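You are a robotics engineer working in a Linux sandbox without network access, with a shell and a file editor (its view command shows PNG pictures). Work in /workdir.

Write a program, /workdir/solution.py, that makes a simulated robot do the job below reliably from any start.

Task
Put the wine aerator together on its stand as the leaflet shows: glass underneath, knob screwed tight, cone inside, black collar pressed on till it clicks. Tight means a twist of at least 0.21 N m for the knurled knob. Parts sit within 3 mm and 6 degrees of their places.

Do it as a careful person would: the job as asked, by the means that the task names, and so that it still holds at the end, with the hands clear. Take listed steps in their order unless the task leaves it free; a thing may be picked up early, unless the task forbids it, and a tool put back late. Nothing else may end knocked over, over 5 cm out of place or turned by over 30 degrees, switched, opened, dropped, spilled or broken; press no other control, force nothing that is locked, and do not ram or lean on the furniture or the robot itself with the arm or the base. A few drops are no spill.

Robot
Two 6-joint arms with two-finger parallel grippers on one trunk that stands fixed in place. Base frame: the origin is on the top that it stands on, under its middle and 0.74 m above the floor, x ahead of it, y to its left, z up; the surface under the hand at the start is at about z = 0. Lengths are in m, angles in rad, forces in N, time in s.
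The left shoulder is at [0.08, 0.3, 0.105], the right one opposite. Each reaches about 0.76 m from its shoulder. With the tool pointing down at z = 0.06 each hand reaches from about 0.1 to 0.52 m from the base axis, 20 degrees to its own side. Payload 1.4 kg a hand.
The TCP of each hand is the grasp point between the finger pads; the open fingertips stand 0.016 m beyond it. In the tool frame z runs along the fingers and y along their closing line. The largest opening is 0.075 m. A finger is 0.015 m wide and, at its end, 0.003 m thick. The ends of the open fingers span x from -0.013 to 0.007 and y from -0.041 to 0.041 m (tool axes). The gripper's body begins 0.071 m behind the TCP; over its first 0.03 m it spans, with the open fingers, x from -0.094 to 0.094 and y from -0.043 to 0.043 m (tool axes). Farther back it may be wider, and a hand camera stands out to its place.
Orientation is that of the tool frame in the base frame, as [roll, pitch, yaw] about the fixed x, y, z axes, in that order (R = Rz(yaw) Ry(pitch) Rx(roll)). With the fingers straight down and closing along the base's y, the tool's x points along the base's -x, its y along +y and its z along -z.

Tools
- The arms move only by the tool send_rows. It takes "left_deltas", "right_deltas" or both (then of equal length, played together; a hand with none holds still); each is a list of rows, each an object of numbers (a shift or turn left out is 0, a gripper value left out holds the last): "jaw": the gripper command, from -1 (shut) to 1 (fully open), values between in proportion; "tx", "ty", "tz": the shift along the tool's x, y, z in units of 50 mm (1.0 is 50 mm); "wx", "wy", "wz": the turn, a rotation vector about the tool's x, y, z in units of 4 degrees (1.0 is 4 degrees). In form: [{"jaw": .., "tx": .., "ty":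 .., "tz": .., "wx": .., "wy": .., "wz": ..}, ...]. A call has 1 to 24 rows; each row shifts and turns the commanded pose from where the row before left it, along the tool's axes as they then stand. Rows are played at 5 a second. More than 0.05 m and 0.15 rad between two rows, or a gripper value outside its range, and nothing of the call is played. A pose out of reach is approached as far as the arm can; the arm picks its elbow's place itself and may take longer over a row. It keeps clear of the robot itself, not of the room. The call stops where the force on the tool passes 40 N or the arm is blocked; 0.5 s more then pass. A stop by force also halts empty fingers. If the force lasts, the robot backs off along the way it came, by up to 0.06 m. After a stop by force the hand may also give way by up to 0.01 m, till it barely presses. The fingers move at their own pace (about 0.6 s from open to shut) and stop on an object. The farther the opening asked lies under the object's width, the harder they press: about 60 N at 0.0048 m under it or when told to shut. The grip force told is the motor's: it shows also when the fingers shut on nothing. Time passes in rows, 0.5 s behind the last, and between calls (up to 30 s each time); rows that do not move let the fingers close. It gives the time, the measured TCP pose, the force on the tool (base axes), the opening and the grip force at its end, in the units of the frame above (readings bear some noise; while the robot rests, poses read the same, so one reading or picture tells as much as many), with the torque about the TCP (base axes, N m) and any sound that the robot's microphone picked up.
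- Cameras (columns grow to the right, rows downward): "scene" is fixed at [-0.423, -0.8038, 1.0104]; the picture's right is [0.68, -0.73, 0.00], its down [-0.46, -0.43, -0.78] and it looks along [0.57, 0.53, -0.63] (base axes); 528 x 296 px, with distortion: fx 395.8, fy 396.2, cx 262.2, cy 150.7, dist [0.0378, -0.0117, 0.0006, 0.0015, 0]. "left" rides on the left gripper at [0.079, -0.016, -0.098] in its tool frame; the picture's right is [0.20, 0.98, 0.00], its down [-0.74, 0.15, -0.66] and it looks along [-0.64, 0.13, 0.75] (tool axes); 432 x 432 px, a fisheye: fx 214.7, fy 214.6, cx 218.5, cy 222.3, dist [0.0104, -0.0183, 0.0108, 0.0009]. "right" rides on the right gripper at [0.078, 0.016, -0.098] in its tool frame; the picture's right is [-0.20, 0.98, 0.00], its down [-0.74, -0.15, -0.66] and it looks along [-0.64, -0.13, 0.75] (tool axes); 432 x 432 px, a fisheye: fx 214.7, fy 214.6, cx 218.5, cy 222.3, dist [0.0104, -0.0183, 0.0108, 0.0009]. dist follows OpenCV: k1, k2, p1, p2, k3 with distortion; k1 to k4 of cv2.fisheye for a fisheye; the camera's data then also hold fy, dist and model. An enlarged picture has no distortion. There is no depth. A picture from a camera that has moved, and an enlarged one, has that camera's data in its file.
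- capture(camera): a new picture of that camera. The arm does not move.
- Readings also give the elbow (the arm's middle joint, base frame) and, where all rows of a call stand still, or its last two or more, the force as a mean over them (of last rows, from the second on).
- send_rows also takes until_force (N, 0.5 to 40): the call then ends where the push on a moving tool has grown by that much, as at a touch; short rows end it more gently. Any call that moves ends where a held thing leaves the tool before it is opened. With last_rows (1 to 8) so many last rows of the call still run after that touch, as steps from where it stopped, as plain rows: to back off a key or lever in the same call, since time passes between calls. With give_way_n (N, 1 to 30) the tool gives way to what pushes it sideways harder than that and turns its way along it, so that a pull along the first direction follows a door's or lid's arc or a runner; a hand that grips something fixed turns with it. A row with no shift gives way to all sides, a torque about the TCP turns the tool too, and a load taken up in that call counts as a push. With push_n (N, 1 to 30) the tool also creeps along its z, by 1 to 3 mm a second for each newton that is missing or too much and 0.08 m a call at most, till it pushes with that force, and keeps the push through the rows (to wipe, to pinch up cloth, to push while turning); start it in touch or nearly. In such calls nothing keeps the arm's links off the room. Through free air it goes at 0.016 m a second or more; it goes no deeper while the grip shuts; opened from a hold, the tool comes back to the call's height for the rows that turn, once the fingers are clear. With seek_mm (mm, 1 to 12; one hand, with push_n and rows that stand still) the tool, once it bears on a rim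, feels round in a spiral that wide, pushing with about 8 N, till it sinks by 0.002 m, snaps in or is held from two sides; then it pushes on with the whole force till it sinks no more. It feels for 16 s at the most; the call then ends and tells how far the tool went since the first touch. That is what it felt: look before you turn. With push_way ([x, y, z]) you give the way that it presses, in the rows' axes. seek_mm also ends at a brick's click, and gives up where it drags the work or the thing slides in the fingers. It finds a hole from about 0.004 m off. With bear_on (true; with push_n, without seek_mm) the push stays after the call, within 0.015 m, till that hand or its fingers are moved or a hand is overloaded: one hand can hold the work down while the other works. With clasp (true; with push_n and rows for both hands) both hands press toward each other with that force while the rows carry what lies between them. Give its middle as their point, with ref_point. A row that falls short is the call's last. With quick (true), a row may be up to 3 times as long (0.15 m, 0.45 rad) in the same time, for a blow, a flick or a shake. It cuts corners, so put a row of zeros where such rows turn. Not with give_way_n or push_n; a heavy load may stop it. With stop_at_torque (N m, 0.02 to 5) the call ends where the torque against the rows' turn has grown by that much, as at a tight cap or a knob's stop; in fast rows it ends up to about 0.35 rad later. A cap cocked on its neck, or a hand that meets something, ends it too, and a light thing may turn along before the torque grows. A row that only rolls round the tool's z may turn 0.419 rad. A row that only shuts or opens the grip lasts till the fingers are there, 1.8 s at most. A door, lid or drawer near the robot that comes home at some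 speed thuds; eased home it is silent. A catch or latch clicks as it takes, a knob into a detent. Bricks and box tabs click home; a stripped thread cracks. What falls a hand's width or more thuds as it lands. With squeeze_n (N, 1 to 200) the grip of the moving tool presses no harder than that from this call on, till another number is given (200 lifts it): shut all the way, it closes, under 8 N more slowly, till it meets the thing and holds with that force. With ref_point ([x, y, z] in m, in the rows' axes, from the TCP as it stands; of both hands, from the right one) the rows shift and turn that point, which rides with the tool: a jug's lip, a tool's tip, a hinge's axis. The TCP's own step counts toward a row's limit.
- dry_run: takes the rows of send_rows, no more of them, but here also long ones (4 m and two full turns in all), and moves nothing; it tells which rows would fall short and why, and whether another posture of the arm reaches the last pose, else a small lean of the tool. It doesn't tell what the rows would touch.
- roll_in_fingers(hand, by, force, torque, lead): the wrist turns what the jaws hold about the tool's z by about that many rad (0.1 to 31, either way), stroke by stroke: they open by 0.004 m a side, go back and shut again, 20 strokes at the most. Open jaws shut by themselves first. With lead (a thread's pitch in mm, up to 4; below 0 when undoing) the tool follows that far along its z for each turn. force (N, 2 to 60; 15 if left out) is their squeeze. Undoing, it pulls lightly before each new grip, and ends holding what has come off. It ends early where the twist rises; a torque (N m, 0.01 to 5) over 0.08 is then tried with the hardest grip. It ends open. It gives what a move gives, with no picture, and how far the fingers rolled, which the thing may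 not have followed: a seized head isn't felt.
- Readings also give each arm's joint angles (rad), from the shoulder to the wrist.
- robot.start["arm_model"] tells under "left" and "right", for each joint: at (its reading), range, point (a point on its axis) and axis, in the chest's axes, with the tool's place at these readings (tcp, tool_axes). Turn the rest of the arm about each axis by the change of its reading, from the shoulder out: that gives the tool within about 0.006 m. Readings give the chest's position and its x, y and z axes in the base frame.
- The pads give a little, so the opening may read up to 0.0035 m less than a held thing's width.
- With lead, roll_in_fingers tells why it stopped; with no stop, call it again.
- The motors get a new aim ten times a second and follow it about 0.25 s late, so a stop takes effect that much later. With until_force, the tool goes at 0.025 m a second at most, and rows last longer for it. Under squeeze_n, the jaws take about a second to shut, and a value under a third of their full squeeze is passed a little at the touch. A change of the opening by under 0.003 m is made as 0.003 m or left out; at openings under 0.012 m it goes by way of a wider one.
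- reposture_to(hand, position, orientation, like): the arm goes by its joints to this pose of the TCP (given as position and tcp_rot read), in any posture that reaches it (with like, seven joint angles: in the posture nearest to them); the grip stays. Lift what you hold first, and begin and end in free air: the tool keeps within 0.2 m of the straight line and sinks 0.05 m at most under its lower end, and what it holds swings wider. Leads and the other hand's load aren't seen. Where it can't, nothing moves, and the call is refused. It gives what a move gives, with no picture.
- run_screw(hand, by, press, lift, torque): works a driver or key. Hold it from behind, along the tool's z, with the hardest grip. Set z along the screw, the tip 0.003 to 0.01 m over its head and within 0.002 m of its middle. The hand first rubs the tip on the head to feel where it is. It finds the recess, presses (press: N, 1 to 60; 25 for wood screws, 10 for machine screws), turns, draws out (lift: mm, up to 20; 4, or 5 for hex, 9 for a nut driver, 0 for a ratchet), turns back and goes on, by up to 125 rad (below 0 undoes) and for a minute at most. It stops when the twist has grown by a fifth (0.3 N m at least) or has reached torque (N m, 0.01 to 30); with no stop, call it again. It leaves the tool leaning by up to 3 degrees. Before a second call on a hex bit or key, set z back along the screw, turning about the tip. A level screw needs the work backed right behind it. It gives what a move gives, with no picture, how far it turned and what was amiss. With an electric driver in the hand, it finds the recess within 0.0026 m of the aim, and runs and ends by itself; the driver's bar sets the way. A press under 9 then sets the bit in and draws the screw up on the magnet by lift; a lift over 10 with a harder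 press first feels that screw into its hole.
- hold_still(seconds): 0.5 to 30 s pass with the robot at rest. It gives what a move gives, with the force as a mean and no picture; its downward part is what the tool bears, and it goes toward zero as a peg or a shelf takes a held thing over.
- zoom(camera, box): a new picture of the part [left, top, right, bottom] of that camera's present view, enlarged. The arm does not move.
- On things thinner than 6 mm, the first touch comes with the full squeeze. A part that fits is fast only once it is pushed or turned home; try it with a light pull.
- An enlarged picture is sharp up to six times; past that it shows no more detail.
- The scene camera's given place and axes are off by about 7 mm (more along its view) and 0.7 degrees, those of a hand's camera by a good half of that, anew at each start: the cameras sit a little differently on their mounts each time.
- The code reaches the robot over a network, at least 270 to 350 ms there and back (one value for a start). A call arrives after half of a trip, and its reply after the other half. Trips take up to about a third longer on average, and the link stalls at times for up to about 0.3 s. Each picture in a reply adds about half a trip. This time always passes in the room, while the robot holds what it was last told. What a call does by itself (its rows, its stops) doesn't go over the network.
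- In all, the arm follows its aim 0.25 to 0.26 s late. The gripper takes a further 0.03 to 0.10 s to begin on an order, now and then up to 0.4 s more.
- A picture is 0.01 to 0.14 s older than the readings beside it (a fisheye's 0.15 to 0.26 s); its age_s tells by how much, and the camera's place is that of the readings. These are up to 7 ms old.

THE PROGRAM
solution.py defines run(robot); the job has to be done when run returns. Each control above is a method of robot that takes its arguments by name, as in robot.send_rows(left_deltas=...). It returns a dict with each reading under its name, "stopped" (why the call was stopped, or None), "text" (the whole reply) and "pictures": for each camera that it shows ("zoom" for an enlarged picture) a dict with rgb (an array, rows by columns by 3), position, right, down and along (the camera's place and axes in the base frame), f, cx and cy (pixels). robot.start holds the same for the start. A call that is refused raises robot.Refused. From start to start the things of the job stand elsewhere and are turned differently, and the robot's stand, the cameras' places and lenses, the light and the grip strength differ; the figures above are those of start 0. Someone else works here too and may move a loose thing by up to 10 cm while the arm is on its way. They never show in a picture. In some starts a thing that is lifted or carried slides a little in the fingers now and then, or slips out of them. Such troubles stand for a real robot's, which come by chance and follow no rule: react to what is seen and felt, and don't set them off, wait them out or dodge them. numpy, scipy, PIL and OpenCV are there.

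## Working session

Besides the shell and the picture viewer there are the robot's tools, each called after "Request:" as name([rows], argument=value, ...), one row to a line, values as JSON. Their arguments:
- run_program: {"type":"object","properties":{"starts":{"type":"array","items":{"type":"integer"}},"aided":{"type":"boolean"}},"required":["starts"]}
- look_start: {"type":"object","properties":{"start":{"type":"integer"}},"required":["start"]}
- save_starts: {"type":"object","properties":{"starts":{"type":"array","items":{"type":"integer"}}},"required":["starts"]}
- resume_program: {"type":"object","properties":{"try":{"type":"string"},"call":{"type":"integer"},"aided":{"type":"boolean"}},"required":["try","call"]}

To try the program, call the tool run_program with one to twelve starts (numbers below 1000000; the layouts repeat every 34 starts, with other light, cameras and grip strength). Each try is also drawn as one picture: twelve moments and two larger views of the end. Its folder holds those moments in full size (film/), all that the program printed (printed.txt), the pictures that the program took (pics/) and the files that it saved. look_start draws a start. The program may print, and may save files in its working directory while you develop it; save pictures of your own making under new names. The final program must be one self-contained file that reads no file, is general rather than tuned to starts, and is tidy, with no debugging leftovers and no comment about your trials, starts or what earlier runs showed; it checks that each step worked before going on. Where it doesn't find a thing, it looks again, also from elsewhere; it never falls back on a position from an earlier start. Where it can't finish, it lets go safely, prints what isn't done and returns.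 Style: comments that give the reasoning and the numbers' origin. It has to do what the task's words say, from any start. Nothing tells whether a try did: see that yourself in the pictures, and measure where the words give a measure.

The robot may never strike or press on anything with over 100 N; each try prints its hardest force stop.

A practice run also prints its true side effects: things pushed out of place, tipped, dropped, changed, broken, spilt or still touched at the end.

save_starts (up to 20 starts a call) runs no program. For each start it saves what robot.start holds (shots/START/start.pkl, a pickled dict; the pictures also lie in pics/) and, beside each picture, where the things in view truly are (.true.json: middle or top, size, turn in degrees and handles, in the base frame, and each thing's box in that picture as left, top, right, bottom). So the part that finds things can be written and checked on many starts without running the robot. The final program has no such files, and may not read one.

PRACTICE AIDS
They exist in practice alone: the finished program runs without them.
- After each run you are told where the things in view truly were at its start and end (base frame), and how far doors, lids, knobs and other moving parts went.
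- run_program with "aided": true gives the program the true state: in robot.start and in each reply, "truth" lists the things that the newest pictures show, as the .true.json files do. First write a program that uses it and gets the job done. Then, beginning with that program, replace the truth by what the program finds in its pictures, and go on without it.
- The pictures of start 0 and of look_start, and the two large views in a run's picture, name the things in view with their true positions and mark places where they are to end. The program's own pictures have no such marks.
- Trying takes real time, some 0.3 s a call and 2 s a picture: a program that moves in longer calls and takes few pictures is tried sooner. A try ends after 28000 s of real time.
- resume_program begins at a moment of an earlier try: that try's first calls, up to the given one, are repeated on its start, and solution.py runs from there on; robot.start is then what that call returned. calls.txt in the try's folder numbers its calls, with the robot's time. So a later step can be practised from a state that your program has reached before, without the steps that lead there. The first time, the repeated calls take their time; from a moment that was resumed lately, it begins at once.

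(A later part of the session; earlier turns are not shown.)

```bash
cd /workdir && cat src/find.py
```

```text
@dataclasses.dataclass
class Trace:
    """What is known of a missing thing."""
    place: np.ndarray = None   # where it was last, if it has been seen at all
    seat: np.ndarray = None    # how it sat on the part that takes it, if it may still be there
    fell: bool = False


@dataclasses.dataclass
class Trial:
    """A guess at what a picture shows, with the belief that would follow from it."""
    merit: float
    name: str
    T: np.ndarray
    belief: dict

    def unlike(self, other):
        axis = 0 if self.name in ("base", "arm") else 2
        return self.name != other.name or self.T[:3, axis] @ other.T[:3, axis] < 0.7


class Finder(Rig):

    def __init__(self, robot):
        super().__init__(robot)
        self.lost = {name: Trace() for name in SHAPES}

    def lose(self, name):
        """Strike a thing and all on it from the belief, and note where it was last."""
        b = self.belief
        for other in [other for other, parent in b.parent.items() if parent == name]:
            self.lose(other)
        held = b.parent[name] in SIDE
        self.lost[name] = Trace(b.pose(name)[:3, 3], seat_of(name) if held else b.parent[name] and b.local[name], b.parent[name] is not None)
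        b.forget(name)

    def confirm(self, hand, names, P=None, needed=False):
        """Measure things with a hand's camera. Where that fails, all cameras try again, and only then is a thing lost.

        A part that the fingers still feel is never lost: it has slid or swivelled in them, and is searched for more widely."""
        names = list(dict.fromkeys(names))
        for name, seen in self.look(hand, names, P, 1).items():
            if seen is False or (seen is None and needed and name == names[0]):
                felt = name == self.held(hand) and self.grasps(hand)
                if not any(self.look(camera, [name], roam=3 if felt else 1)[name] for camera in (hand, "scene", OTHER[hand])):
                    if not felt:
                        self.lose(name)
                    raise Trouble(f"the {name} is not where it was")

    def panorama(self, camera, P, grain=0.0009):
        """Enlarged pictures of the points P, put together as one, with pixels of about that size at the points.

        Each is exposed for itself, so its colours are brought to those of a plain picture."""
        plain = self.picture(camera)
        C = apply(inv(plain.T), P)
        u = plain.pixels(C)
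        C = C[(abs(C[:, :2]) < 1.2 * C[:, 2:]).all(1) & (u > 0).all(1) & (u < plain.size).all(1)]
        if len(C) < 10:
            return None
        flat = C[:, :2] / C[:, 2:]
        low, span = flat.min(0) - 0.02, np.ptp(flat, axis=0) + 0.04
        f = min(np.clip(np.median(C[:, 2]) / grain, 1.3 * plain.f[0], 6 * plain.f[0]), 1500 / np.sqrt(span.prod()))
        whole = copy.copy(plain)
        whole.f, whole.c, whole.model, whole.size = np.array([f, f]), -low * f, None, (span * f).astype(int)
        x, y = np.meshgrid(*(low[k] + np.arange(whole.size[k], dtype=np.float32) / f for k in (0, 1)))
        at = plain.pixels(np.stack([x, y, np.ones_like(x)], -1)).astype(np.float32)
        ground = cv2.remap(plain.rgb, at, None, cv2.INTER_CUBIC, borderMode=cv2.BORDER_REPLICATE)
        whole.rgb = ground.copy()
        step = span / np.ceil(span * f / (0.9 * plain.size))
        for cell in np.unique(((flat - low) / step).astype(int), axis=0):
            corners = low + (cell + [[-0.05, -0.05], [1.05, 1.05]]) * step
            tile = self.picture(camera, apply(plain.T, np.c_[corners, [1, 1]]))
            if tile.model in (None, "pinhole"):
                k = f / tile.f
                rgba = np.dstack([tile.rgb, np.full(tile.rgb.shape[:2], 255, np.uint8)])
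                rgba = cv2.warpAffine(rgba, np.c_[np.diag(k), whole.c - k * tile.c], tuple(whole.size.tolist()))
                inside = rgba[..., 3] == 255
                if inside.any():
                    new, old = rgba[inside][:, :3], ground[inside]
                    weight = old.sum(1, float) ** 2 * (old.max(1) < 240) + 1e-3
                    whole.rgb[inside] = np.clip(new * (weight @ (old + 1.0)) / (weight @ (new + 1.0)), 0, 255)
        return whole.halved()

    def open_pixels(self, view):
        """Which pixels show neither the robot nor a thing whose place is known."""
        b = self.belief
        ball = unit(np.random.default_rng(0).normal(size=(60, 3)))
        clouds = [apply(T, SHAPES[name].skin) for name, T in self.planner.things(["glass"]).items()]
        rough = [MAST_BALLS[:, :4], *(foot[:, :4] for foot in FOOT_BALLS.values())]
        for hand, s in SIDE.items():
            centres, radii, air = arm_balls(hand, b.joints[hand] + b.correction(hand), self.opening[hand])
            rough.append(np.c_[centres, radii + air][np.linalg.norm(centres - view.T[:3, 3], axis=1) > 0.12])
            clouds += [apply(b.pose(hand), solid.points) for solid in gripper(round(self.opening[hand] * 1000)).solids]
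            clouds.append(np.array([(0.06 + x, 0.3 * s + y, 0.005) for x in (-0.04, 0.04) for y in (-0.105, 0.105)]))
        rough = np.vstack(rough)
        mask = shadow(view, [*clouds, *(rough[:, None, :3] + rough[:, None, 3:] * ball)])
        return cv2.erode((~mask).astype(np.uint8), np.ones((5, 5)), borderValue=0) > 0

    def suppose(self, name, T, camera):
        """Put a thing where a camera has sighted it: its place on the table is then known only through that camera's."""
        b, shape = self.belief, SHAPES[name]
        b.put(name, None, T, on_table(T, 100, 40 * turnable(name, T)))
        ray = unit(T[:3, 3] - b.pose(camera + " camera")[:3, 3])
        # A sighting is as coarse as its grid, and a long thing may be a tenth of its length off along itself.
        across = (np.eye(3) - np.outer(ray, ray)) @ T[:3, :3] * np.maximum(1.2 * search_step(name), 0.1 * (shape.high - shape.low))
        H = np.zeros((6, 6))
        H[:3, :3] = np.linalg.pinv(across @ across.T, 1e-6)
        H[5, 5] = 1 / np.radians(7) ** 2
        b.learn(b.seen_from(name, camera + " camera")[1], H, np.zeros(6))

    def trial(self, view, name, T):
        """Fit a thing near pose T. The merit grows with how well it fits all round, and with how much of it shows."""
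        b, kept = self.belief, copy.deepcopy(vars(self.belief))
        self.suppose(name, T, view.camera)
        merit, lesson, T = self.match(view, name)
        if merit:
            E = outline(view, SHAPES[name], T, self.screens(view.camera, name), 3.0)
            shown = len(E) / len(outline(view, SHAPES[name], T, (), 3.0, -np.inf))
            # Only its tenon and stud tell the column's two ends apart, and only the square head tells the arm's direction.
            telling = E[:, 2] > 0.133 if name == "column" else (E[:, 0] < 0.02) | (name != "arm")
            merit = (merit / 2 + weakest_support(view, E, T, telling)) * shown ** (0.5 if name == "leaflet" else 1)
            b.learn(*lesson)
        after = dict(vars(b))
        vars(b).update(kept)
        return Trial(merit or 0, name, T, after)

    def identify(self, camera, name, poses, least, tumbled):
        """Enlarge each sighting, and take the one that fits best, if it fits well and a tenth better than anything unlike it."""
        sure = []
        for T in poses:
            view = self.picture(camera, padded(apply(T, SHAPES[name].skin), 0.012 + 3 * search_step(name)))
            trials = [self.trial(view, name, T)]
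            if trials[0].merit > 0.5 * least:
                trials += [self.trial(view, *rival) for rival in rivals(name, T, tumbled)]
            top = max(trials, key=lambda trial: trial.merit)
            if top.name == name and top.merit > max([least] + [1.1 * trial.merit for trial in trials if trial.unlike(top)]):
                sure.append(top)
            self.say("sighted", camera, name, T[:2, 3].round(3), [(round(float(t.merit), 2), t.name) for t in trials])
        if sure:
            vars(self.belief).update(max(sure, key=lambda trial: trial.merit).belief)
            del self.lost[name]

    def scan(self, camera, spots, strictness):
        """Look for the missing things on these spots with one camera."""
        b = self.belief
        if camera in SIDE:
            view = self.picture(camera)
            for name in ("base", "arm", "body", "collar", "column", "dish"):
                if name in b.local:
                    self.measure(view, name)
        view = self.panorama(camera, np.vstack([spots, spots + (0.2 if "leaflet" in self.lost else 0.09) * UP]))
        if view is None:
            return
        tint = tints(view, self.open_pixels(view))
        for name in [name for name in COLOURS if name in self.lost]:
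            view.T, tumbled = b.pose(camera + " camera"), self.lost[name].fell or strictness < 0.9
            poses = sightings(view, self.open_pixels(view), tint, name, RESTS[name][:3 if tumbled else 1], spots, strictness)
            self.identify(camera, name, poses, strictness * (0.31 if name in TURNED else 0.18 if name == "glass" else 0.25), tumbled)

    def in_sight(self, camera, joints, P):
        """Which points a camera sees past the robot and the leaflet, with the arms at these joint readings."""
        b, screens = self.belief, [MAST_BALLS[:, :4], *(foot[:, :4] for foot in FOOT_BALLS.values())]
        T = b.pose("scene camera")
        for hand in SIDE:
            q = joints[hand] + b.correction(hand)
            centres, radii, _ = arm_balls(hand, q, 0.075)
            if hand == camera:
                T = fk(hand, q) @ b.local[hand + " camera"]
                radii = np.where(np.linalg.norm(centres - T[:3, 3], axis=1) < 0.06, 0, radii)
            screens.append(np.c_[centres, radii][radii > 0])
        screens = np.vstack(screens)
        C = apply(inv(T), P)
        u = self.lens[camera].pixels(C) / self.lens[camera].size
        seen = (abs(C[:, :2]) < 1.1 * C[:, 2:]).all(1) & (abs(u - 0.5) < 0.47).all(1) & ((C[:, 2] < 0.7) | (camera == "scene"))
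        seen[seen] = ~Balls(screens[:, :3], screens[:, 3]).hides(P[seen], T[:3, 3], 0.008)
        if "leaflet" in b.local:
            back = inv(b.pose("leaflet"))
            seen[seen] = ~SHAPES["leaflet"].hides(apply(back, P[seen]), apply(back, T[:3, 3]), 0.01)
        return seen

    def next_view(self, wanted, fresh):
        """Raise an arm to where its camera, or the scene's past it, sees most of the wanted spots. Gives the hand."""
        options, P = [], SPOTS + 0.02 * UP
        for hand in SIDE:
            for q, cost in zip(*self.planner.lookouts(hand)):
                joints = {**self.belief.joints, hand: q}
                gain = wanted @ self.in_sight(hand, joints, P) + wanted[fresh] @ self.in_sight("scene", joints, P[fresh])
                options.append((gain / (1 + cost) / (1 + 3 * bool(self.held(hand))), hand, q))
        if not options:
            raise Trouble("no arm can be raised to look round")
        _, hand, q = max(options, key=lambda option: option[0])
        now = self.belief.joints[hand]
        if fk(hand, now)[2, 3] < 0.2:
            # With things unseen about, a low hand first goes up and inward, and only then sideways.
            raised = np.r_[now[0], q[1:4], 0, 0]
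            if self.planner.clearance(hand, raised[None], 0.075, self.planner.things(), self.belief.joints[OTHER[hand]])[0] > 0.01:
                self.travel(hand, raised)
        self.travel(hand, q)
        return hand

    def check_seats(self, strictness):
        """A part that was on the stand, or over it, may be in its seat. A fit that lies under the seat has found the empty seat's rim."""
        b = self.belief
        for name, step in STEPS.items():
            if name in self.lost and self.lost[name].seat is not None and step.on in b.local and b.root(step.on) == "base":
                kept, seat = copy.deepcopy(vars(b)), self.lost[name].seat
                b.put(name, step.on, seat, play_of(name, [1, 1, 3], [2, 2, 3]))
                seen = [self.look(camera, [name], least=0.22 * strictness)[name] for camera in ("scene", *SIDE)]
                if any(seen) and b.local[name][2, 3] > min(seat[2, 3], KNOB_HOME) - 0.003:
                    del self.lost[name]
                else:
                    vars(b).update(kept)

    def find_lost(self):
        """Find all that is missing: first from where the cameras are, then from one raised pose after another.

        What was seen before is first looked for within 0.16 m: the 0.1 m that it may be moved, and its own size."""
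        if not self.lost:
            return
        b, places = self.belief, [trace.place for trace in self.lost.values()]
        away = np.min([np.zeros(len(SPOTS)) if p is None else np.linalg.norm(SPOTS[:, :2] - p[:2], axis=1) for p in places], 0)
        wanted, fresh, cameras = 1 / (1 + (away / 0.13) ** 3), np.ones(len(SPOTS), bool), ("scene", *SIDE)
        for k in range(LOOKS):
            strictness = min(1.0, 1.12 - 0.04 * k)
            for camera in cameras:
                seen = self.in_sight(camera, b.joints, SPOTS + 0.02 * UP) & (away < 0.16 + 0.4 * k)
                if self.lost and seen.any():
                    self.scan(camera, SPOTS[cKDTree(SPOTS[seen]).query(SPOTS)[0] < 0.07], strictness)
                wanted[seen & (fresh | (camera != "scene"))] *= 0.2
                fresh &= ~seen | (camera != "scene")
            self.check_seats(strictness)
            self.planner.map_room()
            if not self.lost or k == LOOKS - 1:
                break
            self.planner.floor = 0.09
            try:
                cameras = "scene", self.next_view(wanted / (1 + (np.maximum(outside(self.planner.table, SPOTS), 0) / 0.1) ** 2), fresh)
            finally:
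                self.planner.floor = 0
        self.lost.pop("leaflet", None)
        if self.lost:
            raise Trouble(f"not found: {', '.join(self.lost)}")
```

```bash
cd /workdir && cat src/job.py; cat exp/harness.py exp/e17.py exp/util.py
```

```text
def ring(T, radius, low, high):
    return apply(T, [(x * radius, y * radius, z) for x, y in ((1, 0), (-1, 0), (0, 1), (0, -1)) for z in (low, high)])


class Job(Finder):
    """The steps of the leaflet, each checked before the next."""

    def __init__(self, robot):
        super().__init__(robot)
        self.done, self.unchecked, self.surveyed = [], list(STEPS)[3:], False

    # ---- taking and leaving

    def to_rest(self, hand):
        if abs(self.belief.joints[hand] - self.planner.rest[hand]).max() > 0.1:
            self.travel(hand, self.planner.rest[hand])

    def withdraw(self, visit):
        hand = visit.grip.hand
        self.jaws(hand, visit.grip.parting)
        self.belief.relax(hand)
        self.ease(hand, moved_by(self.belief.pose(hand), visit.way))

    @contextlib.contextmanager
    def close_quarters(self, visit, rise):
        """On trouble among the parts, get clear the way the hand came: straight up with a part, else with open jaws."""
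        hand = visit.grip.hand
        try:
            yield
        except Trouble:
            self.check_hold(hand)
            if self.held(hand):
                self.belief.relax(hand)
                self.ease(hand, moved_by(self.belief.pose(hand), rise * UP), 0.004)
            else:
                self.withdraw(visit)
            raise

    def check_hold(self, hand):
        name = self.held(hand)
        if name and not self.grasps(hand):
            self.lose(name)

    def reach(self, name, visit):
        """Bring the open jaws round a part, looking at it three times or more on the way in."""
        hand, b = visit.grip.hand, self.belief

        def tool(back=0):
            return moved_by(b.pose(name) @ visit.spin @ visit.grip.tool, back * visit.way)

        self.to_rest(OTHER[hand])
        self.jaws(hand, visit.grip.opening)
        self.travel(hand, self.planner.solve(hand, tool(1))[0])
        self.pushed(b.root(name), 2)
        self.confirm(hand, [name, b.root(name)], needed=True)
        self.ease(hand, tool(0.55))
        with self.close_quarters(visit, 0):
            self.confirm(hand, [name])
            for _ in range(3):
                self.ease(hand, tool())
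                self.confirm(hand, [name])
                miss = np.linalg.norm(between(b.pose(hand), tool())[:3])
                if miss < 0.0013:
                    break
            if miss > 0.005:
                self.planner.barred[hand].append(b.joints[hand])
                raise Trouble(f"the {hand} hand does not get round the {name}")

    def shut(self, name, grip, squeeze):
        self.grip[grip.hand] = grip
        self.jaws(grip.hand, 0, squeeze)
        if not self.grasps(grip.hand):
            raise Trouble(f"the fingers shut to {self.opening[grip.hand] * 1000:.0f} mm on the {name}")

    def pick(self, name, visit):
        hand, b = visit.grip.hand, self.belief
        rise = self.planner.rise(name)
        self.reach(name, visit)
        with self.close_quarters(visit, 0):
            self.shut(name, visit.grip, STEPS[name].squeeze)
            b.put(name, hand, inv(visit.grip.tool), visit.grip.play(1.5, 2.5))
            self.ease(hand, moved_by(b.pose(hand), rise * UP), 0.004)
        self.check_grip(name)

    def check_grip(self, name):
        """See how a part sits in the fingers. A shift that uses up the air round them calls for a new plan."""
        hand = self.belief.parent[name]
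        self.confirm(hand, [name])
        tool = inv(self.belief.local[name])
        off = between(self.grip[hand].tool, tool)
        if np.linalg.norm(off[:3]) > 0.005 or np.linalg.norm(off[3:]) > np.radians(7):
            self.grip[hand] = dataclasses.replace(self.grip[hand], tool=tool)
            raise Trouble(f"the {name} has shifted in the fingers")

    def carry(self, name, T):
        """Bring the held part to about this pose. It may slide down on the way, so it arrives higher and is looked at there."""
        b = self.belief
        hand = b.parent[name]
        self.to_rest(OTHER[hand])
        self.travel(hand, self.planner.above(hand, T @ inv(b.local[name]), self.opening[hand]))
        self.jolted(name, 1, 1.5)
        self.check_grip(name)
        self.ease(hand, T @ inv(b.local[name]))

    def set_down(self, name, visit, spot):
        """Leave the held part on the table; 1 mm of overshoot makes sure that it touches."""
        hand, b = visit.grip.hand, self.belief
        self.carry(name, moved_by(spot @ visit.spin, 0.03 * UP))
        with self.close_quarters(visit, 0.03):
            for height in (0.008, -0.001):
                self.ease(hand, moved_by(spot @ visit.spin, height * UP) @ inv(b.local[name]), 0.003, free=height > 0)
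        b.put(name, None, spot, on_table(spot, 2.5, 2))
        self.withdraw(visit)
        self.confirm(hand, [name], needed=True)

    # ---- fitting

    def seat_view(self, name, hand, aside=False):
        """Measure the held part against the mouth of its seat."""
        b, step = self.belief, STEPS[name]
        mouth = b.pose(step.on) @ seat_of(name) @ shift(z=(step.depth - step.free) / 1000)
        P = ring(mouth, min(SHAPES[name].high[1] + 0.008, 0.04), -0.02, 0.03)
        self.jolted(name, 0.3, 0.4)
        # Of the column little but the stud shows under the knob, so the wooden arm round it is measured too.
        names = ["arm"] * (name == "knob") + [step.on, name]
        # The glass's foot hardly shows in the dish, and a search for it would end on the dish's rim.
        (self.look if name == "glass" else self.confirm)(hand, names, P)
        if aside:
            self.look_aside(hand, names, np.vstack([P, apply(b.pose(name), SHAPES[name].skin)]))

    def line_up(self, name, hand, goal):
        """Let the held part hang at goal() over its seat. The chamfers take up 1.5 mm or more; half of that is aimed for."""
        b = self.belief
        for k in range(6):
            self.ease(hand, goal() @ inv(b.local[name]), 0.004)
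            self.seat_view(name, hand, k < 2)
            off = between(b.pose(name), goal())
            self.say("line up", name, (off[:3] * 1000).round(1), np.degrees(off[3:]).round(1))
            if np.linalg.norm(off[:2]) < (0.0008 if k < 3 else 0.0012) and abs(off[2]) < 0.003 and np.linalg.norm(off[3:]) < 0.015:
                return
        if np.linalg.norm(off[:2]) > 0.002 or np.linalg.norm(off[3:]) > 0.04:
            raise Trouble(f"the {name} can't be lined up with its seat")

    def lower(self, name, hand, goal, mouth):
        """Lower the part for as long as it is seen to follow, and tell whether it has gone in.

        On the chamfers it stops 2.5 mm in at the most. Once it is past them the seat guides it, and its weight takes it home."""
        b, past = self.belief, mouth - min(0.0042, 0.55 * mouth)

        def sink(height, force=0):
            T = goal(height) @ inv(b.local[name])
            self.ease(hand, T, 0.002, False, push_bias(hand, self.planner.solve(hand, T)[0], goal(mouth)[:3, 3], force))
            b.relax(hand, 0.008)
            self.seat_view(name, hand)
            off = between(goal(0), b.pose(name))
            b.relax(hand)
            self.say("down", name, round(height * 1000, 1), force, (off[:3] * 1000).round(1), np.degrees(off[3:]).round(1))
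            return off[2]

        def coax(level, wanted):
            """An aim below where the part stands bends the soft wrist and cocks it. A plumb force lets it slide on."""
            for force in (1.5, 3):
                if wanted <= level < mouth + 0.001:
                    level = sink(level, force)
            return level

        level = coax(sink(max(mouth - 0.006, 0)), past)
        if level >= past:
            return False
        while level > 0.0015:
            height = level - 0.014 if level > 0.017 else -0.0005
            level = sink(height)
            if height < 0 or level > height + 0.005:
                break
        coax(level, 0.004)
        return True

    def fit(self, name, visit):
        """Set the held part into its seat and let go."""
        hand, b, step = visit.grip.hand, self.belief, STEPS[name]
        depth, mouth = step.depth / 1000, (step.depth - step.free) / 1000

        def goal(height, aside=np.zeros(3), degrees=0):
            return moved_by(b.pose(step.on) @ seat_of(name) @ shift(z=height) @ visit.spin @ turn(2, np.radians(degrees)), aside)

        self.carry(name, goal(depth + HOVER))
        self.pushed("base", 1)
        b.redraw(step.on + " size", SIZE ** 2)
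        for thing in dict.fromkeys(("base", step.on)):
            self.confirm(hand, [thing])
        self.look_aside(hand, ["base"])
        # What is least sure is the distance from the hand's camera, so a part that meets the rim is first tried nearer and farther.
        ray = unit((b.pose(name) - b.pose(hand + " camera"))[:3, 3] * [1, 1, 0])
        with self.close_quarters(visit, depth + 0.004):
            if step.free:
                self.line_up(name, hand, lambda: goal(depth + 0.004))
            for along, across, degrees in PECKS:
                aside = (along * ray + across * np.cross(UP, ray)) / 1000
                self.line_up(name, hand, lambda: goal(mouth + 0.004, aside, degrees))
                if self.lower(name, hand, lambda height: goal(height, aside, degrees), mouth):
                    break
            else:
                raise Trouble(f"the {name} stands on the rim of its seat")
            if name == "collar":
                self.press(hand)
            if name == "glass":
                # The dish leaves it 2.8 mm of play a side, so it has to be centred just over the dish's floor.
                self.line_up(name, hand, lambda: goal(0.003))
                self.ease(hand, goal(0) @ inv(b.local[name]), 0.002, False)
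            else:
                self.ease(hand, b.pose(hand), free=False)
        # A part that is let go short of its seat drops home, or else it sticks, cocked.
        short = max(1000 * between(goal(0), b.pose(name))[2] - 2, 0)
        play = [2, 2, 0.5] if name == "glass" else [0.7, 0.7, 2 + short]
        b.put(name, step.on, seat_of(name), play_of(name, play, np.array([1, 1, 2.5]) + 0.5 * short))
        if step.on != "base":
            self.jolted(step.on, 0.2, 0.5)
        self.withdraw(visit)
        self.confirm(hand, [name, step.on], needed=True)
        if short > 1 or not self.seated(name):
            self.look_aside(hand, [name, step.on])

    def seated(self, name):
        """Whether a part is in its place, to four fifths of the 3 mm and 6 degrees that are allowed."""
        b = self.belief
        if b.parent[name] != STEPS[name].on:
            return False
        off = between(seat_of(name), b.local[name])
        self.say("seated?", name, (off[:3] * 1000).round(1), np.degrees(off[3:]).round(1))
        if name == "knob":
            # Once the thread has it, it can't be lifted off; it only has to be turned down.
            return off[2] < 0.0035
        return max(np.linalg.norm(off[:2]), abs(off[2])) < 0.0024 and np.linalg.norm(off[3:5 + bool(STEPS[name].ways)]) < np.radians(4.8)

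    def press(self, hand):
        """Bear down on the gripped collar, harder by 4 N at a time, until it is heard to snap."""
        T, mouth = self.belief.pose(hand), apply(self.belief.pose("collar"), 0.02 * UP)
        q = self.planner.solve(hand, T)[0]
        for force in range(4, PRESS + 1, 4):
            if "snap" in self.heard:
                break
            self.ease(hand, T, 0.004, False, push_bias(hand, q, mouth, force))
            self.say("press", force, self.reply[hand + "_wrist_force"], self.heard)
        self.ease(hand, T, 0.004, False)

    def press_again(self):
        visit = cheapest(self.planner.somehow(self.planner.gives, "collar"))
        if visit is None:
            raise Trouble("no grip can press the collar")
        self.reach("collar", visit)
        with self.close_quarters(visit, 0):
            self.shut("collar", visit.grip, STEPS["collar"].squeeze)
            self.press(visit.grip.hand)
        self.withdraw(visit)
        if "snap" not in self.heard:
            raise Trouble("the collar has not clicked")

    def tighten(self):
        """Turn the knob clockwise, stroke by stroke, until it holds the twist TIGHT."""
        b, visit = self.belief, self.planner.somehow(self.planner.strokes)
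        if visit is None:
            raise Trouble("no grip can turn the knob")
        hand, half = visit.grip.hand, visit.half

        def tool(angle):
            return b.pose("column") @ shift(z=b.local["knob"][2, 3]) @ visit.spin @ turn(2, angle) @ visit.grip.tool

        def swing(start, end, force=0, lift=0):
            """Turn about the stud while bearing down with that force, and give the twist that the knob then holds."""
            poses = [moved_by(tool(a), lift * UP) for a in np.linspace(start, end, 2 + int(abs(end - start) / 0.13))]
            Q = self.planner.solve(hand, np.array([*poses, tool(end)] if lift else poses[1:]))[0]
            self.play(hand, self.shaken(hand, Q + [push_bias(hand, q, b.pose("knob")[:3, 3], force) for q in Q]))
            return self.reply[hand + "_wrist_torque"][2]

        def gap():
            """How far the knob still is over the wooden arm: both show in one picture, so no error of the hand comes in."""
            return (inv(b.pose("arm")) @ b.pose("knob"))[2, 3] - (KNOB_HOME - seat_of("arm")[2, 3])

        def centre():
            self.anchor(hand)
            self.pushed("base", 0.5)
            b.loosen("knob", spread([0, 0, 0.3], 0))
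            self.confirm(hand, ["knob", "arm"], ring(b.pose("knob"), 0.03, -0.04, 0.025))

        def firm_stroke(wanted, force):
            """Feel the way in steps of 10 degrees, and stop too if the stand turns along. Gives the last angle and the top twist."""
            stops, before, top = np.linspace(half, -half, 1 + int(2 * half / 0.17)), b.pose("base"), 0
            for start, angle in zip(stops, stops[1:]):
                twist = swing(start, angle, force)
                top = max(top, twist)
                self.say("   step", round(np.degrees(angle)), twist, self.reply[hand + "_wrist_force"])
                if top > 0.12:
                    self.pushed("base", 2)
                    self.look_aside(hand, ["base", "arm"])
                if twist >= wanted or abs(between(before, b.pose("base"))[5]) > np.radians(3):
                    break
            swing(angle, angle + 0.05)
            return angle + 0.05, top

        self.reach("knob", visit)
        angle, twist, firm, wanted, force = 0, 0, False, TIGHT, HOLD_DOWN
        # The stud's free 7 mm take 5.6 turns.
        needed = 5.6 * np.pi / half
        with self.close_quarters(visit, 0):
            for stroke in range(int(1.4 * needed) + 6):
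                self.jaws(hand, visit.grip.parting)
                centre()
                # The fingertips are only 5 mm over the wooden arm, so they go back over it 6 mm higher.
< truncated lines 310-355 >
...      raise Trouble(f"no place is found to put the {name} down")
        self.move(name, plan)

    def advance(self, name):
        """Do the next thing that a step needs."""
        b = self.belief
        if not self.seated(name):
            grip = self.grip.get(b.parent[name])
            plan = self.planner.somehow(self.planner.plan, name, grip)
            if grip and (plan is None or self.planner.failed[name, grip.key] >= 1):
                self.put_aside(name)
            elif plan is None:
                for hand in SIDE:
                    self.planner.choose_rest(hand)
                # It may have been seen wrongly, so it is looked for afresh.
                self.lose(name)
                raise Trouble(f"no way is found to bring the {name} to its place")
            else:
                self.say("plan", name, round(plan.cost, 1), plan.take.grip.hand, plan.spot is not None)
                self.move(name, plan)
            return
        if name == "knob":
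            self.tighten()
        if name == "collar" and "snap" not in self.heard:
            self.press_again()
        self.done.append(name)

    def make_room(self):
        """Before anything is built, move those parts away that the stand would come to bar."""
        while self.unchecked:
            name = self.unchecked[0]
            if self.belief.parent[name] in SIDE:
                self.put_aside(name)
            if plan := self.planner.rescue(name):
                self.say("rescue", name)
                self.move(name, plan)
            self.unchecked.pop(0)

    def take_stock(self):
        """Find what is missing, and give the steps that are still to do."""
        self.find_lost()
        if not self.surveyed:
            for hand in SIDE:
                self.planner.choose_rest(hand)
            self.surveyed = True
        self.done = [name for name in self.done if self.belief.parent[name] == STEPS[name].on]
        return [name for name in STEPS if name not in self.done]

    def work(self):
        troubles = 0
        for hand in SIDE:
            self.find_fingers(hand)
        for _ in range(60):
            try:
                todo = self.take_stock()
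                if not todo or troubles >= MOST_TROUBLES:
                    break
                self.make_room()
                self.advance(todo[0])
            except Trouble as trouble:
                troubles += 1
                print(f"Trouble: {trouble}")
                for hand in SIDE:
                    self.check_hold(hand)
                if troubles > MOST_TROUBLES:
                    break
        for hand in SIDE:
            try:
                if name := self.held(hand):
                    self.put_aside(name)
                self.to_rest(hand)
            except Trouble as trouble:
                print(f"Trouble: {trouble}")
        undone = [name for name in STEPS if name not in self.done]
        print(f"Not done: {', '.join(undone)}." if undone else "The aerator is put together.")
import pickle,time,traceback,os
class Spy:
    """counts calls, keeps the last truth"""
    def __init__(s,robot,n=0): s.robot=robot; s.start=robot.start; s.Refused=robot.Refused; s.n=n; s.truth=tru(robot.start); s.clock=robot.start['clock']; s.job=None; s.fresh=set(s.truth); s.was_held=set(); s.last=None
    def __getattr__(s,k):
        f=getattr(s.robot,k)
        def g(**a):
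            if s.clock>3200: raise RuntimeError('too long')
            s.n+=1; r=f(**a); t=tru(r); s.clock=r.get('clock',s.clock); s.last=r
            if k!='send_rows': s.fresh=set(t)
            for n,v in t.items():
                o=s.truth.get(n); held=s.job is not None and s.job.belief.parent.get(n) in SIDE
                if o and not held and n not in s.was_held and (np.linalg.norm(np.subtract(v['centre'],o['centre']))>.0035 or abs(v['tilt']-o['tilt'])>5) and n!='knob':
                    print('   MOVED',s.n,n,o['centre'],'->',v['centre'],o['yaw'],v['yaw'],'tilt',v['tilt'])
                s.was_held=(set(s.was_held)-{n})|({n} if held else set())
            s.truth.update(t)
            if k=='send_rows':
                extra=[l for l in r['text'].split('\n') if not l.startswith(('left_','right_','clock','chest','stops so far','left joints allow','right joints allow'))]
                if any(extra): print('   TEXT',s.n,' | '.join(extra)[:300])
            return r
        return g
def dev(base):
  class Dev(base):
    fits=[]
    def say(s,*a): print('%3d %4.0fs cpu%4.0f'%(s.robot.n,s.robot.clock,time.process_time()),*a,flush=True)
    def note(s,view,name,T0,T,q,m,n,cov=None):
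        t=s.robot.truth.get(name); e=''
        if t: e=(1000*(apply(T,SHAPES[name].middle)-t['centre'])).round(0)
        print('      fit%d@%d %s %s q=%.2f m=%.1f n=%d move'%(len(s.fits),s.robot.n,view.camera,name,q,m,n),err(T0,T),'vs truth',e)
        s.fits.append(dict(view={k:getattr(view,k) for k in ('T','f','c','model','dist','size','camera')},name=name,T0=T0,T=T,q=q,m=m,n=n,cov=cov,call=s.robot.n,truth=dict(s.robot.truth),
            things={k:s.belief.pose(k) for k in SHAPES if k in s.belief.local},parent=dict(s.belief.parent),hands={h:(s.belief.pose(h),s.opening[h],s.belief.joints[h]+s.belief.correction(h)) for h in SIDE}))
    def dump(s): pickle.dump(s.fits,open('fits.pkl','wb'))
    def advance(s,name):
        s.checkpoint(); super().advance(name)
    def checkpoint(s):
        def plain(v):
            if isinstance(v,View): return ('View',{a:getattr(v,a) for a in ('rgb','T','f','c','model','dist','size')})
            if isinstance(v,Grip): return ('Grip',v.__dict__)
            if isinstance(v,Trace): return ('Trace',v.__dict__)
            if isinstance(v,dict): return {k:plain(x) for k,x in v.items()}
            return v
        p=s.planner
        d=dict(belief=s.belief.__dict__,planner=dict(rest=p.rest,failed=p.failed,barred=p.barred,free=p.free.points,table=p.table.points),truth=s.robot.truth,
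               more=plain({k:v for k,v in s.__dict__.items() if k not in ('belief','planner','robot','reply')}))
        pickle.dump(d,open('ck_%d.pkl'%s.robot.n,'wb')); s.dump()
  return Dev
def restore(cls,robot,run,n):
    d=pickle.load(open(f'/workdir/runs/{run}/ck_{n}.pkl','rb')); s=cls.__new__(cls); s.robot=Spy(robot,n); s.robot.job=s; s.robot.truth={**d['truth'],**s.robot.truth}
    s.belief=Belief(); s.belief.__dict__.update(d['belief'])
    def full(v):
        if isinstance(v,tuple) and len(v)==2 and v[0]=='View': o=View.__new__(View); o.__dict__.update(v[1]); return o
        if isinstance(v,tuple) and len(v)==2 and v[0]=='Grip': return Grip(**{'key':0,**v[1]})
        if isinstance(v,tuple) and len(v)==2 and v[0]=='Trace': return Trace(**v[1])
        if isinstance(v,dict): return {k:full(x) for k,x in v.items()}
        return v
    s.__dict__.update(full(d['more'])); s.planner=p=Planner(s.belief); p.rest=d['planner']['rest']; p.failed=d['planner']['failed']; p.barred=d['planner'].get('barred',p.barred); p.free=ConvexHull(d['planner']['free']); p.table=ConvexHull(d['planner']['table'])
    s.reply=robot.start
    return s
def logged(f):
    """run f with all prints going to log.txt; print only a digest"""
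    import sys,io
    out=sys.stdout; sys.stdout=open('log.txt','w',buffering=1)
    try: f()
    except Exception: traceback.print_exc(file=sys.stdout)
    sys.stdout.close(); sys.stdout=out
    L=open('log.txt').read().split('\n')
    print('\n'.join(l[:130] for l in [l for l in L[:-3] if l.startswith(('Trouble',))][:4]+L[-3:]))
def verdict(j):
    """errors of the parts against their places, by the last truth"""
    for c in ('scene','left','right'): j.robot.capture(camera=c)
    t=j.robot.truth
    if 'base' not in t: return 'no truth'
    T={'base':truth_pose(t['base'],'base')}; o=[]; T['base'][2,3]=0
    for n,s in STEPS.items():
        T[n]=T[s.on]@(shift(z=KNOB_HOME) if n=='knob' else shift(z=.078) if n=='collar' else seat_of(n))
        if n in t:
            d=1000*np.linalg.norm(apply(T[n],SHAPES[n].middle)-t[n]['centre'])
            if d>2.1 or t[n]['tilt']>3: o.append('%s %.1fmm %.0fdeg'%(n,d,t[n]['tilt']))
            if n in ('dish','body','collar'): T[n][:3,3]=t[n]['centre']-SHAPES[n].middle
    return o
def finish(j):
    try: j.work()
    finally: j.say('DONE',len(j.done),verdict(j)); j.dump()
class Logging:
    def scan(j,cam,*a):
        j.say('scan',cam,list(j.lost)); super().scan(cam,*a)
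    def panorama(j,cam,P):
        v=super().panorama(cam,P)
        if v is not None:
            k=j.robot.n; cv2.imwrite(f'pano_{k}_{cam}.png',v.rgb[:,:,::-1])
            pickle.dump(dict(view={a:getattr(v,a) for a in ('T','f','c','model','dist','size','camera')},truth=dict(j.robot.truth),belief=j.belief.__dict__,opening=j.opening,
              things={n:j.belief.pose(n) for n in SHAPES if n in j.belief.local}),open(f'pano_{k}_{cam}.pkl','wb'))
        return v
    def find_lost(j):
        names=list(j.lost)
        if names and j.planner.table is not None: j.checkpoint()
        super().find_lost()
        for n in names:
            t=j.robot.truth.get(n)
            if t and n in j.belief.local:
                T=j.belief.pose(n); j.say('FOUND',n,j.belief.parent[n],(1000*(apply(T,SHAPES[n].middle)-t['centre'])).round(0),'tilt %.0f/%.0f'%(np.degrees(np.arccos(np.clip(T[2,2],-1,1))),t['tilt']))
class J(Logging,Job): pass
def run(robot):
    def f():
        j=dev(J)(Spy(robot)); j.robot.job=j; finish(j)
    logged(f)
np.set_printoptions(precision=4,suppress=True,linewidth=170)
def err(A,B):
    return np.r_[1000*(B[:3,3]-A[:3,3]),np.degrees(rotvec(B[:3,:3]@A[:3,:3].T))].round(1)
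SHORT={'slate base':'base','drip dish':'dish','small tasting glass':'glass','square column':'column','wooden arm':'arm','knurled knob':'knob','aerator body':'body','spreader cone':'cone','pouring collar':'collar','sediment sieve':'sieve','wine aerator leaflet':'leaflet'}
def tru(r): return {SHORT.get(t['name'],t['name']):t for t in r.get('truth') or []}
def truth_pose(t,name):
    s=SHAPES[name]; R=turn(2,np.radians(t['yaw']))
    if name=='column' and t['tilt']>45: R=R@turn(1,-np.pi/2)
    return pose(p=t['centre'])@R@pose(p=-s.middle)
```

```bash
cd /workdir && sed -n 292,362p src/job.py; grep -n "Trouble\|fit15[0-9]\|fit16[0-9]" runs/044_start122/log.txt | head -60
```

```text
                self.say("   step", round(np.degrees(angle)), twist, self.reply[hand + "_wrist_force"])
                if top > 0.12:
                    self.pushed("base", 2)
                    self.look_aside(hand, ["base", "arm"])
                if twist >= wanted or abs(between(before, b.pose("base"))[5]) > np.radians(3):
                    break
            swing(angle, angle + 0.05)
            return angle + 0.05, top

        self.reach("knob", visit)
        angle, twist, firm, wanted, force = 0, 0, False, TIGHT, HOLD_DOWN
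        # The stud's free 7 mm take 5.6 turns.
        needed = 5.6 * np.pi / half
        with self.close_quarters(visit, 0):
            for stroke in range(int(1.4 * needed) + 6):
                self.jaws(hand, visit.grip.parting)
                centre()
                # The fingertips are only 5 mm over the wooden arm, so they go back over it 6 mm higher.
                swing(angle, half, lift=0.006)
                centre()
                if np.linalg.norm(between(b.pose(hand), tool(half))[:2]) > 0.0008:
                    self.ease(hand, tool(half))
                # A light grip slips, at about 0.15 N m, before the stand is dragged round; it serves until the knob is nearly down.
                firm = firm or gap() < 0.4 * PITCH or twist > 0.12 or stroke > 1.1 * needed
                self.shut("knob", visit.grip, 200 if firm else 18)
                angle, twist = firm_stroke(wanted, force) if firm else (-half, swing(half, -half))
                self.say("stroke", firm, round(gap() * 1000, 1), round(np.degrees(angle)), twist)
                if firm and twist >= wanted:
                    break
                if firm and twist > 0.2:
                    # The stand or the pads gave way first: bear down harder, and give up a part of the margin.
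                    wanted, force = max(wanted - 0.03, 0.27), min(force + 4, 2 * HOLD_DOWN)
                elif twist < 0.12:
                    b.local["knob"] = shift(z=-PITCH * (half - angle) / (2 * np.pi)) @ b.local["knob"]
            else:
                raise Trouble("the knob does not get tight")
        self.withdraw(visit)
        b.put("arm", "column", seat_of("arm"), play_of("arm", 0.3, [0.4, 0.4, 1.5]))
        b.put("knob", "column", shift(z=KNOB_HOME), play_of("knob", [0.3, 0.3, 3], 0.5))
        self.pushed("base", 2)
        self.confirm(hand, ["base", "arm", "knob"])
        if gap() > 0.0022:
            raise Trouble("the knob binds before it is down")

    # ---- the whole job

    def move(self, name, plan):
        """Carry out a plan. A grip that leads to trouble is thought less of the next time."""
        try:
            if self.belief.parent[name] not in SIDE:
                self.pick(name, plan.take)
            if plan.spot is None:
                self.fit(name, plan.give)
            else:
                self.set_down(name, plan.give, plan.spot)
        except Trouble:
            self.planner.failed[name, plan.take.grip.key] += 0.5
            raise

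    def put_aside(self, name):
        """Leave a held part on a free spot of the table."""
        plan = self.planner.relay(name, [Visit(0, self.grip[self.belief.parent[name]])], [], self.planner)
        if plan.spot is None:
            raise Trouble(f"no place is found to put the {name} down")
        self.move(name, plan)

    def advance(self, name):
        """Do the next thing that a step needs."""
        b = self.belief
        if not self.seated(name):
            grip = self.grip.get(b.parent[name])
206:      fit150@189 right arm q=0.35 m=0.0 n=478 move [ 0.1 -0.  -0.1  0.  -0.1  0. ] vs truth [ 7.  1. -1.]
207:      fit151@190 scene column q=0.49 m=0.1 n=178 move [-0.1  0.3  0.6 -0.   0.  -0.1] vs truth [6. 1. 1.]
208:      fit152@190 scene arm q=0.48 m=0.2 n=260 move [-0.1 -0.5 -1.  -0.   0.   0. ] vs truth [ 7.  1. -1.]
209:      fit153@191 left column q=0.41 m=0.1 n=166 move [-0.1 -0.2 -0.   0.  -0.  -0.1] vs truth [ 6.  1. -0.]
210:      fit154@191 left arm q=0.42 m=0.4 n=330 move [-0.1  0.3  0.4 -0.1  0.1  0. ] vs truth [ 7.  2. -1.]
212:      fit155@193 right column q=0.29 m=0.3 n=81 move [-0.1 -0.1 -0.1 -0.1 -0.1  0. ] vs truth [ 6.  0. -1.]
213:      fit156@193 right column q=0.41 m=2.3 n=81 move [-5.1  3.4  0.  -0.2 -0.8 -4.2] vs truth [-0.  4. -0.]
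214:      fit157@193 right arm q=0.35 m=0.0 n=479 move [ 0.1 -0.  -0.1  0.  -0.1  0. ] vs truth [ 6.  2. -1.]
215:      fit158@194 scene column q=0.13 m=0.8 n=183 move [ 0.1  0.1  0.2 -0.1  0.3  0.1] vs truth [0. 5. 1.]
216:      fit159@194 scene arm q=0.48 m=0.9 n=260 move [ 0.5 -0.7 -1.1  0.1  0.1 -0. ] vs truth [ 7.  2. -1.]
217:      fit160@195 left column q=0.01 m=0.1 n=198 move [-0.  -0.1 -0.1 -0.   0.1 -0. ] vs truth [ 0.  5. -0.]
218:      fit161@195 left arm q=0.41 m=0.5 n=325 move [ 0.2  0.4  0.4 -0.   0.1 -0.1] vs truth [ 7.  3. -0.]
220:      fit162@197 right column q=0.08 m=0.1 n=75 move [-0.1 -0.1 -0.   0.  -0.1  0. ] vs truth [ 1.  4. -1.]
221:      fit163@197 right column q=0.17 m=0.6 n=75 move [-1.4  0.4 -0.1 -0.5 -0.5 -1.9] vs truth [-1.  5. -1.]
222:      fit164@197 right arm q=0.31 m=0.1 n=478 move [-0.   0.  -0.2  0.  -0.1 -0. ] vs truth [ 6.  1. -0.]
223:      fit165@198 right column q=0.13 m=0.1 n=154 move [-0.4  0.   0.  -0.1  0.1 -0. ] vs truth [ 1.  4. -0.]
224:      fit166@198 right column q=0.45 m=16.1 n=154 move [ 4.4  2.4  0.1  0.7 -5.7 -3.1] vs truth [-3.  6. -1.]
226:      fit167@200 right column q=0.11 m=0.1 n=115 move [-0.2  0.1 -0.1 -0.  -0.   0. ] vs truth [-3.  6. -1.]
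227:      fit168@200 right column q=0.11 m=0.6 n=115 move [ 1.8 -1.8 -0.  -0.5  0.4  0.1] vs truth [-1.  5. -1.]
228:      fit169@200 right arm q=0.35 m=0.0 n=480 move [ 0.  -0.  -0.1 -0.  -0.  -0. ] vs truth [ 5.  2. -1.]
242:Trouble: the arm can't be lined up with its seat
245:Trouble: the arm has shifted in the fingers
263:Trouble: the column is not where it was
```

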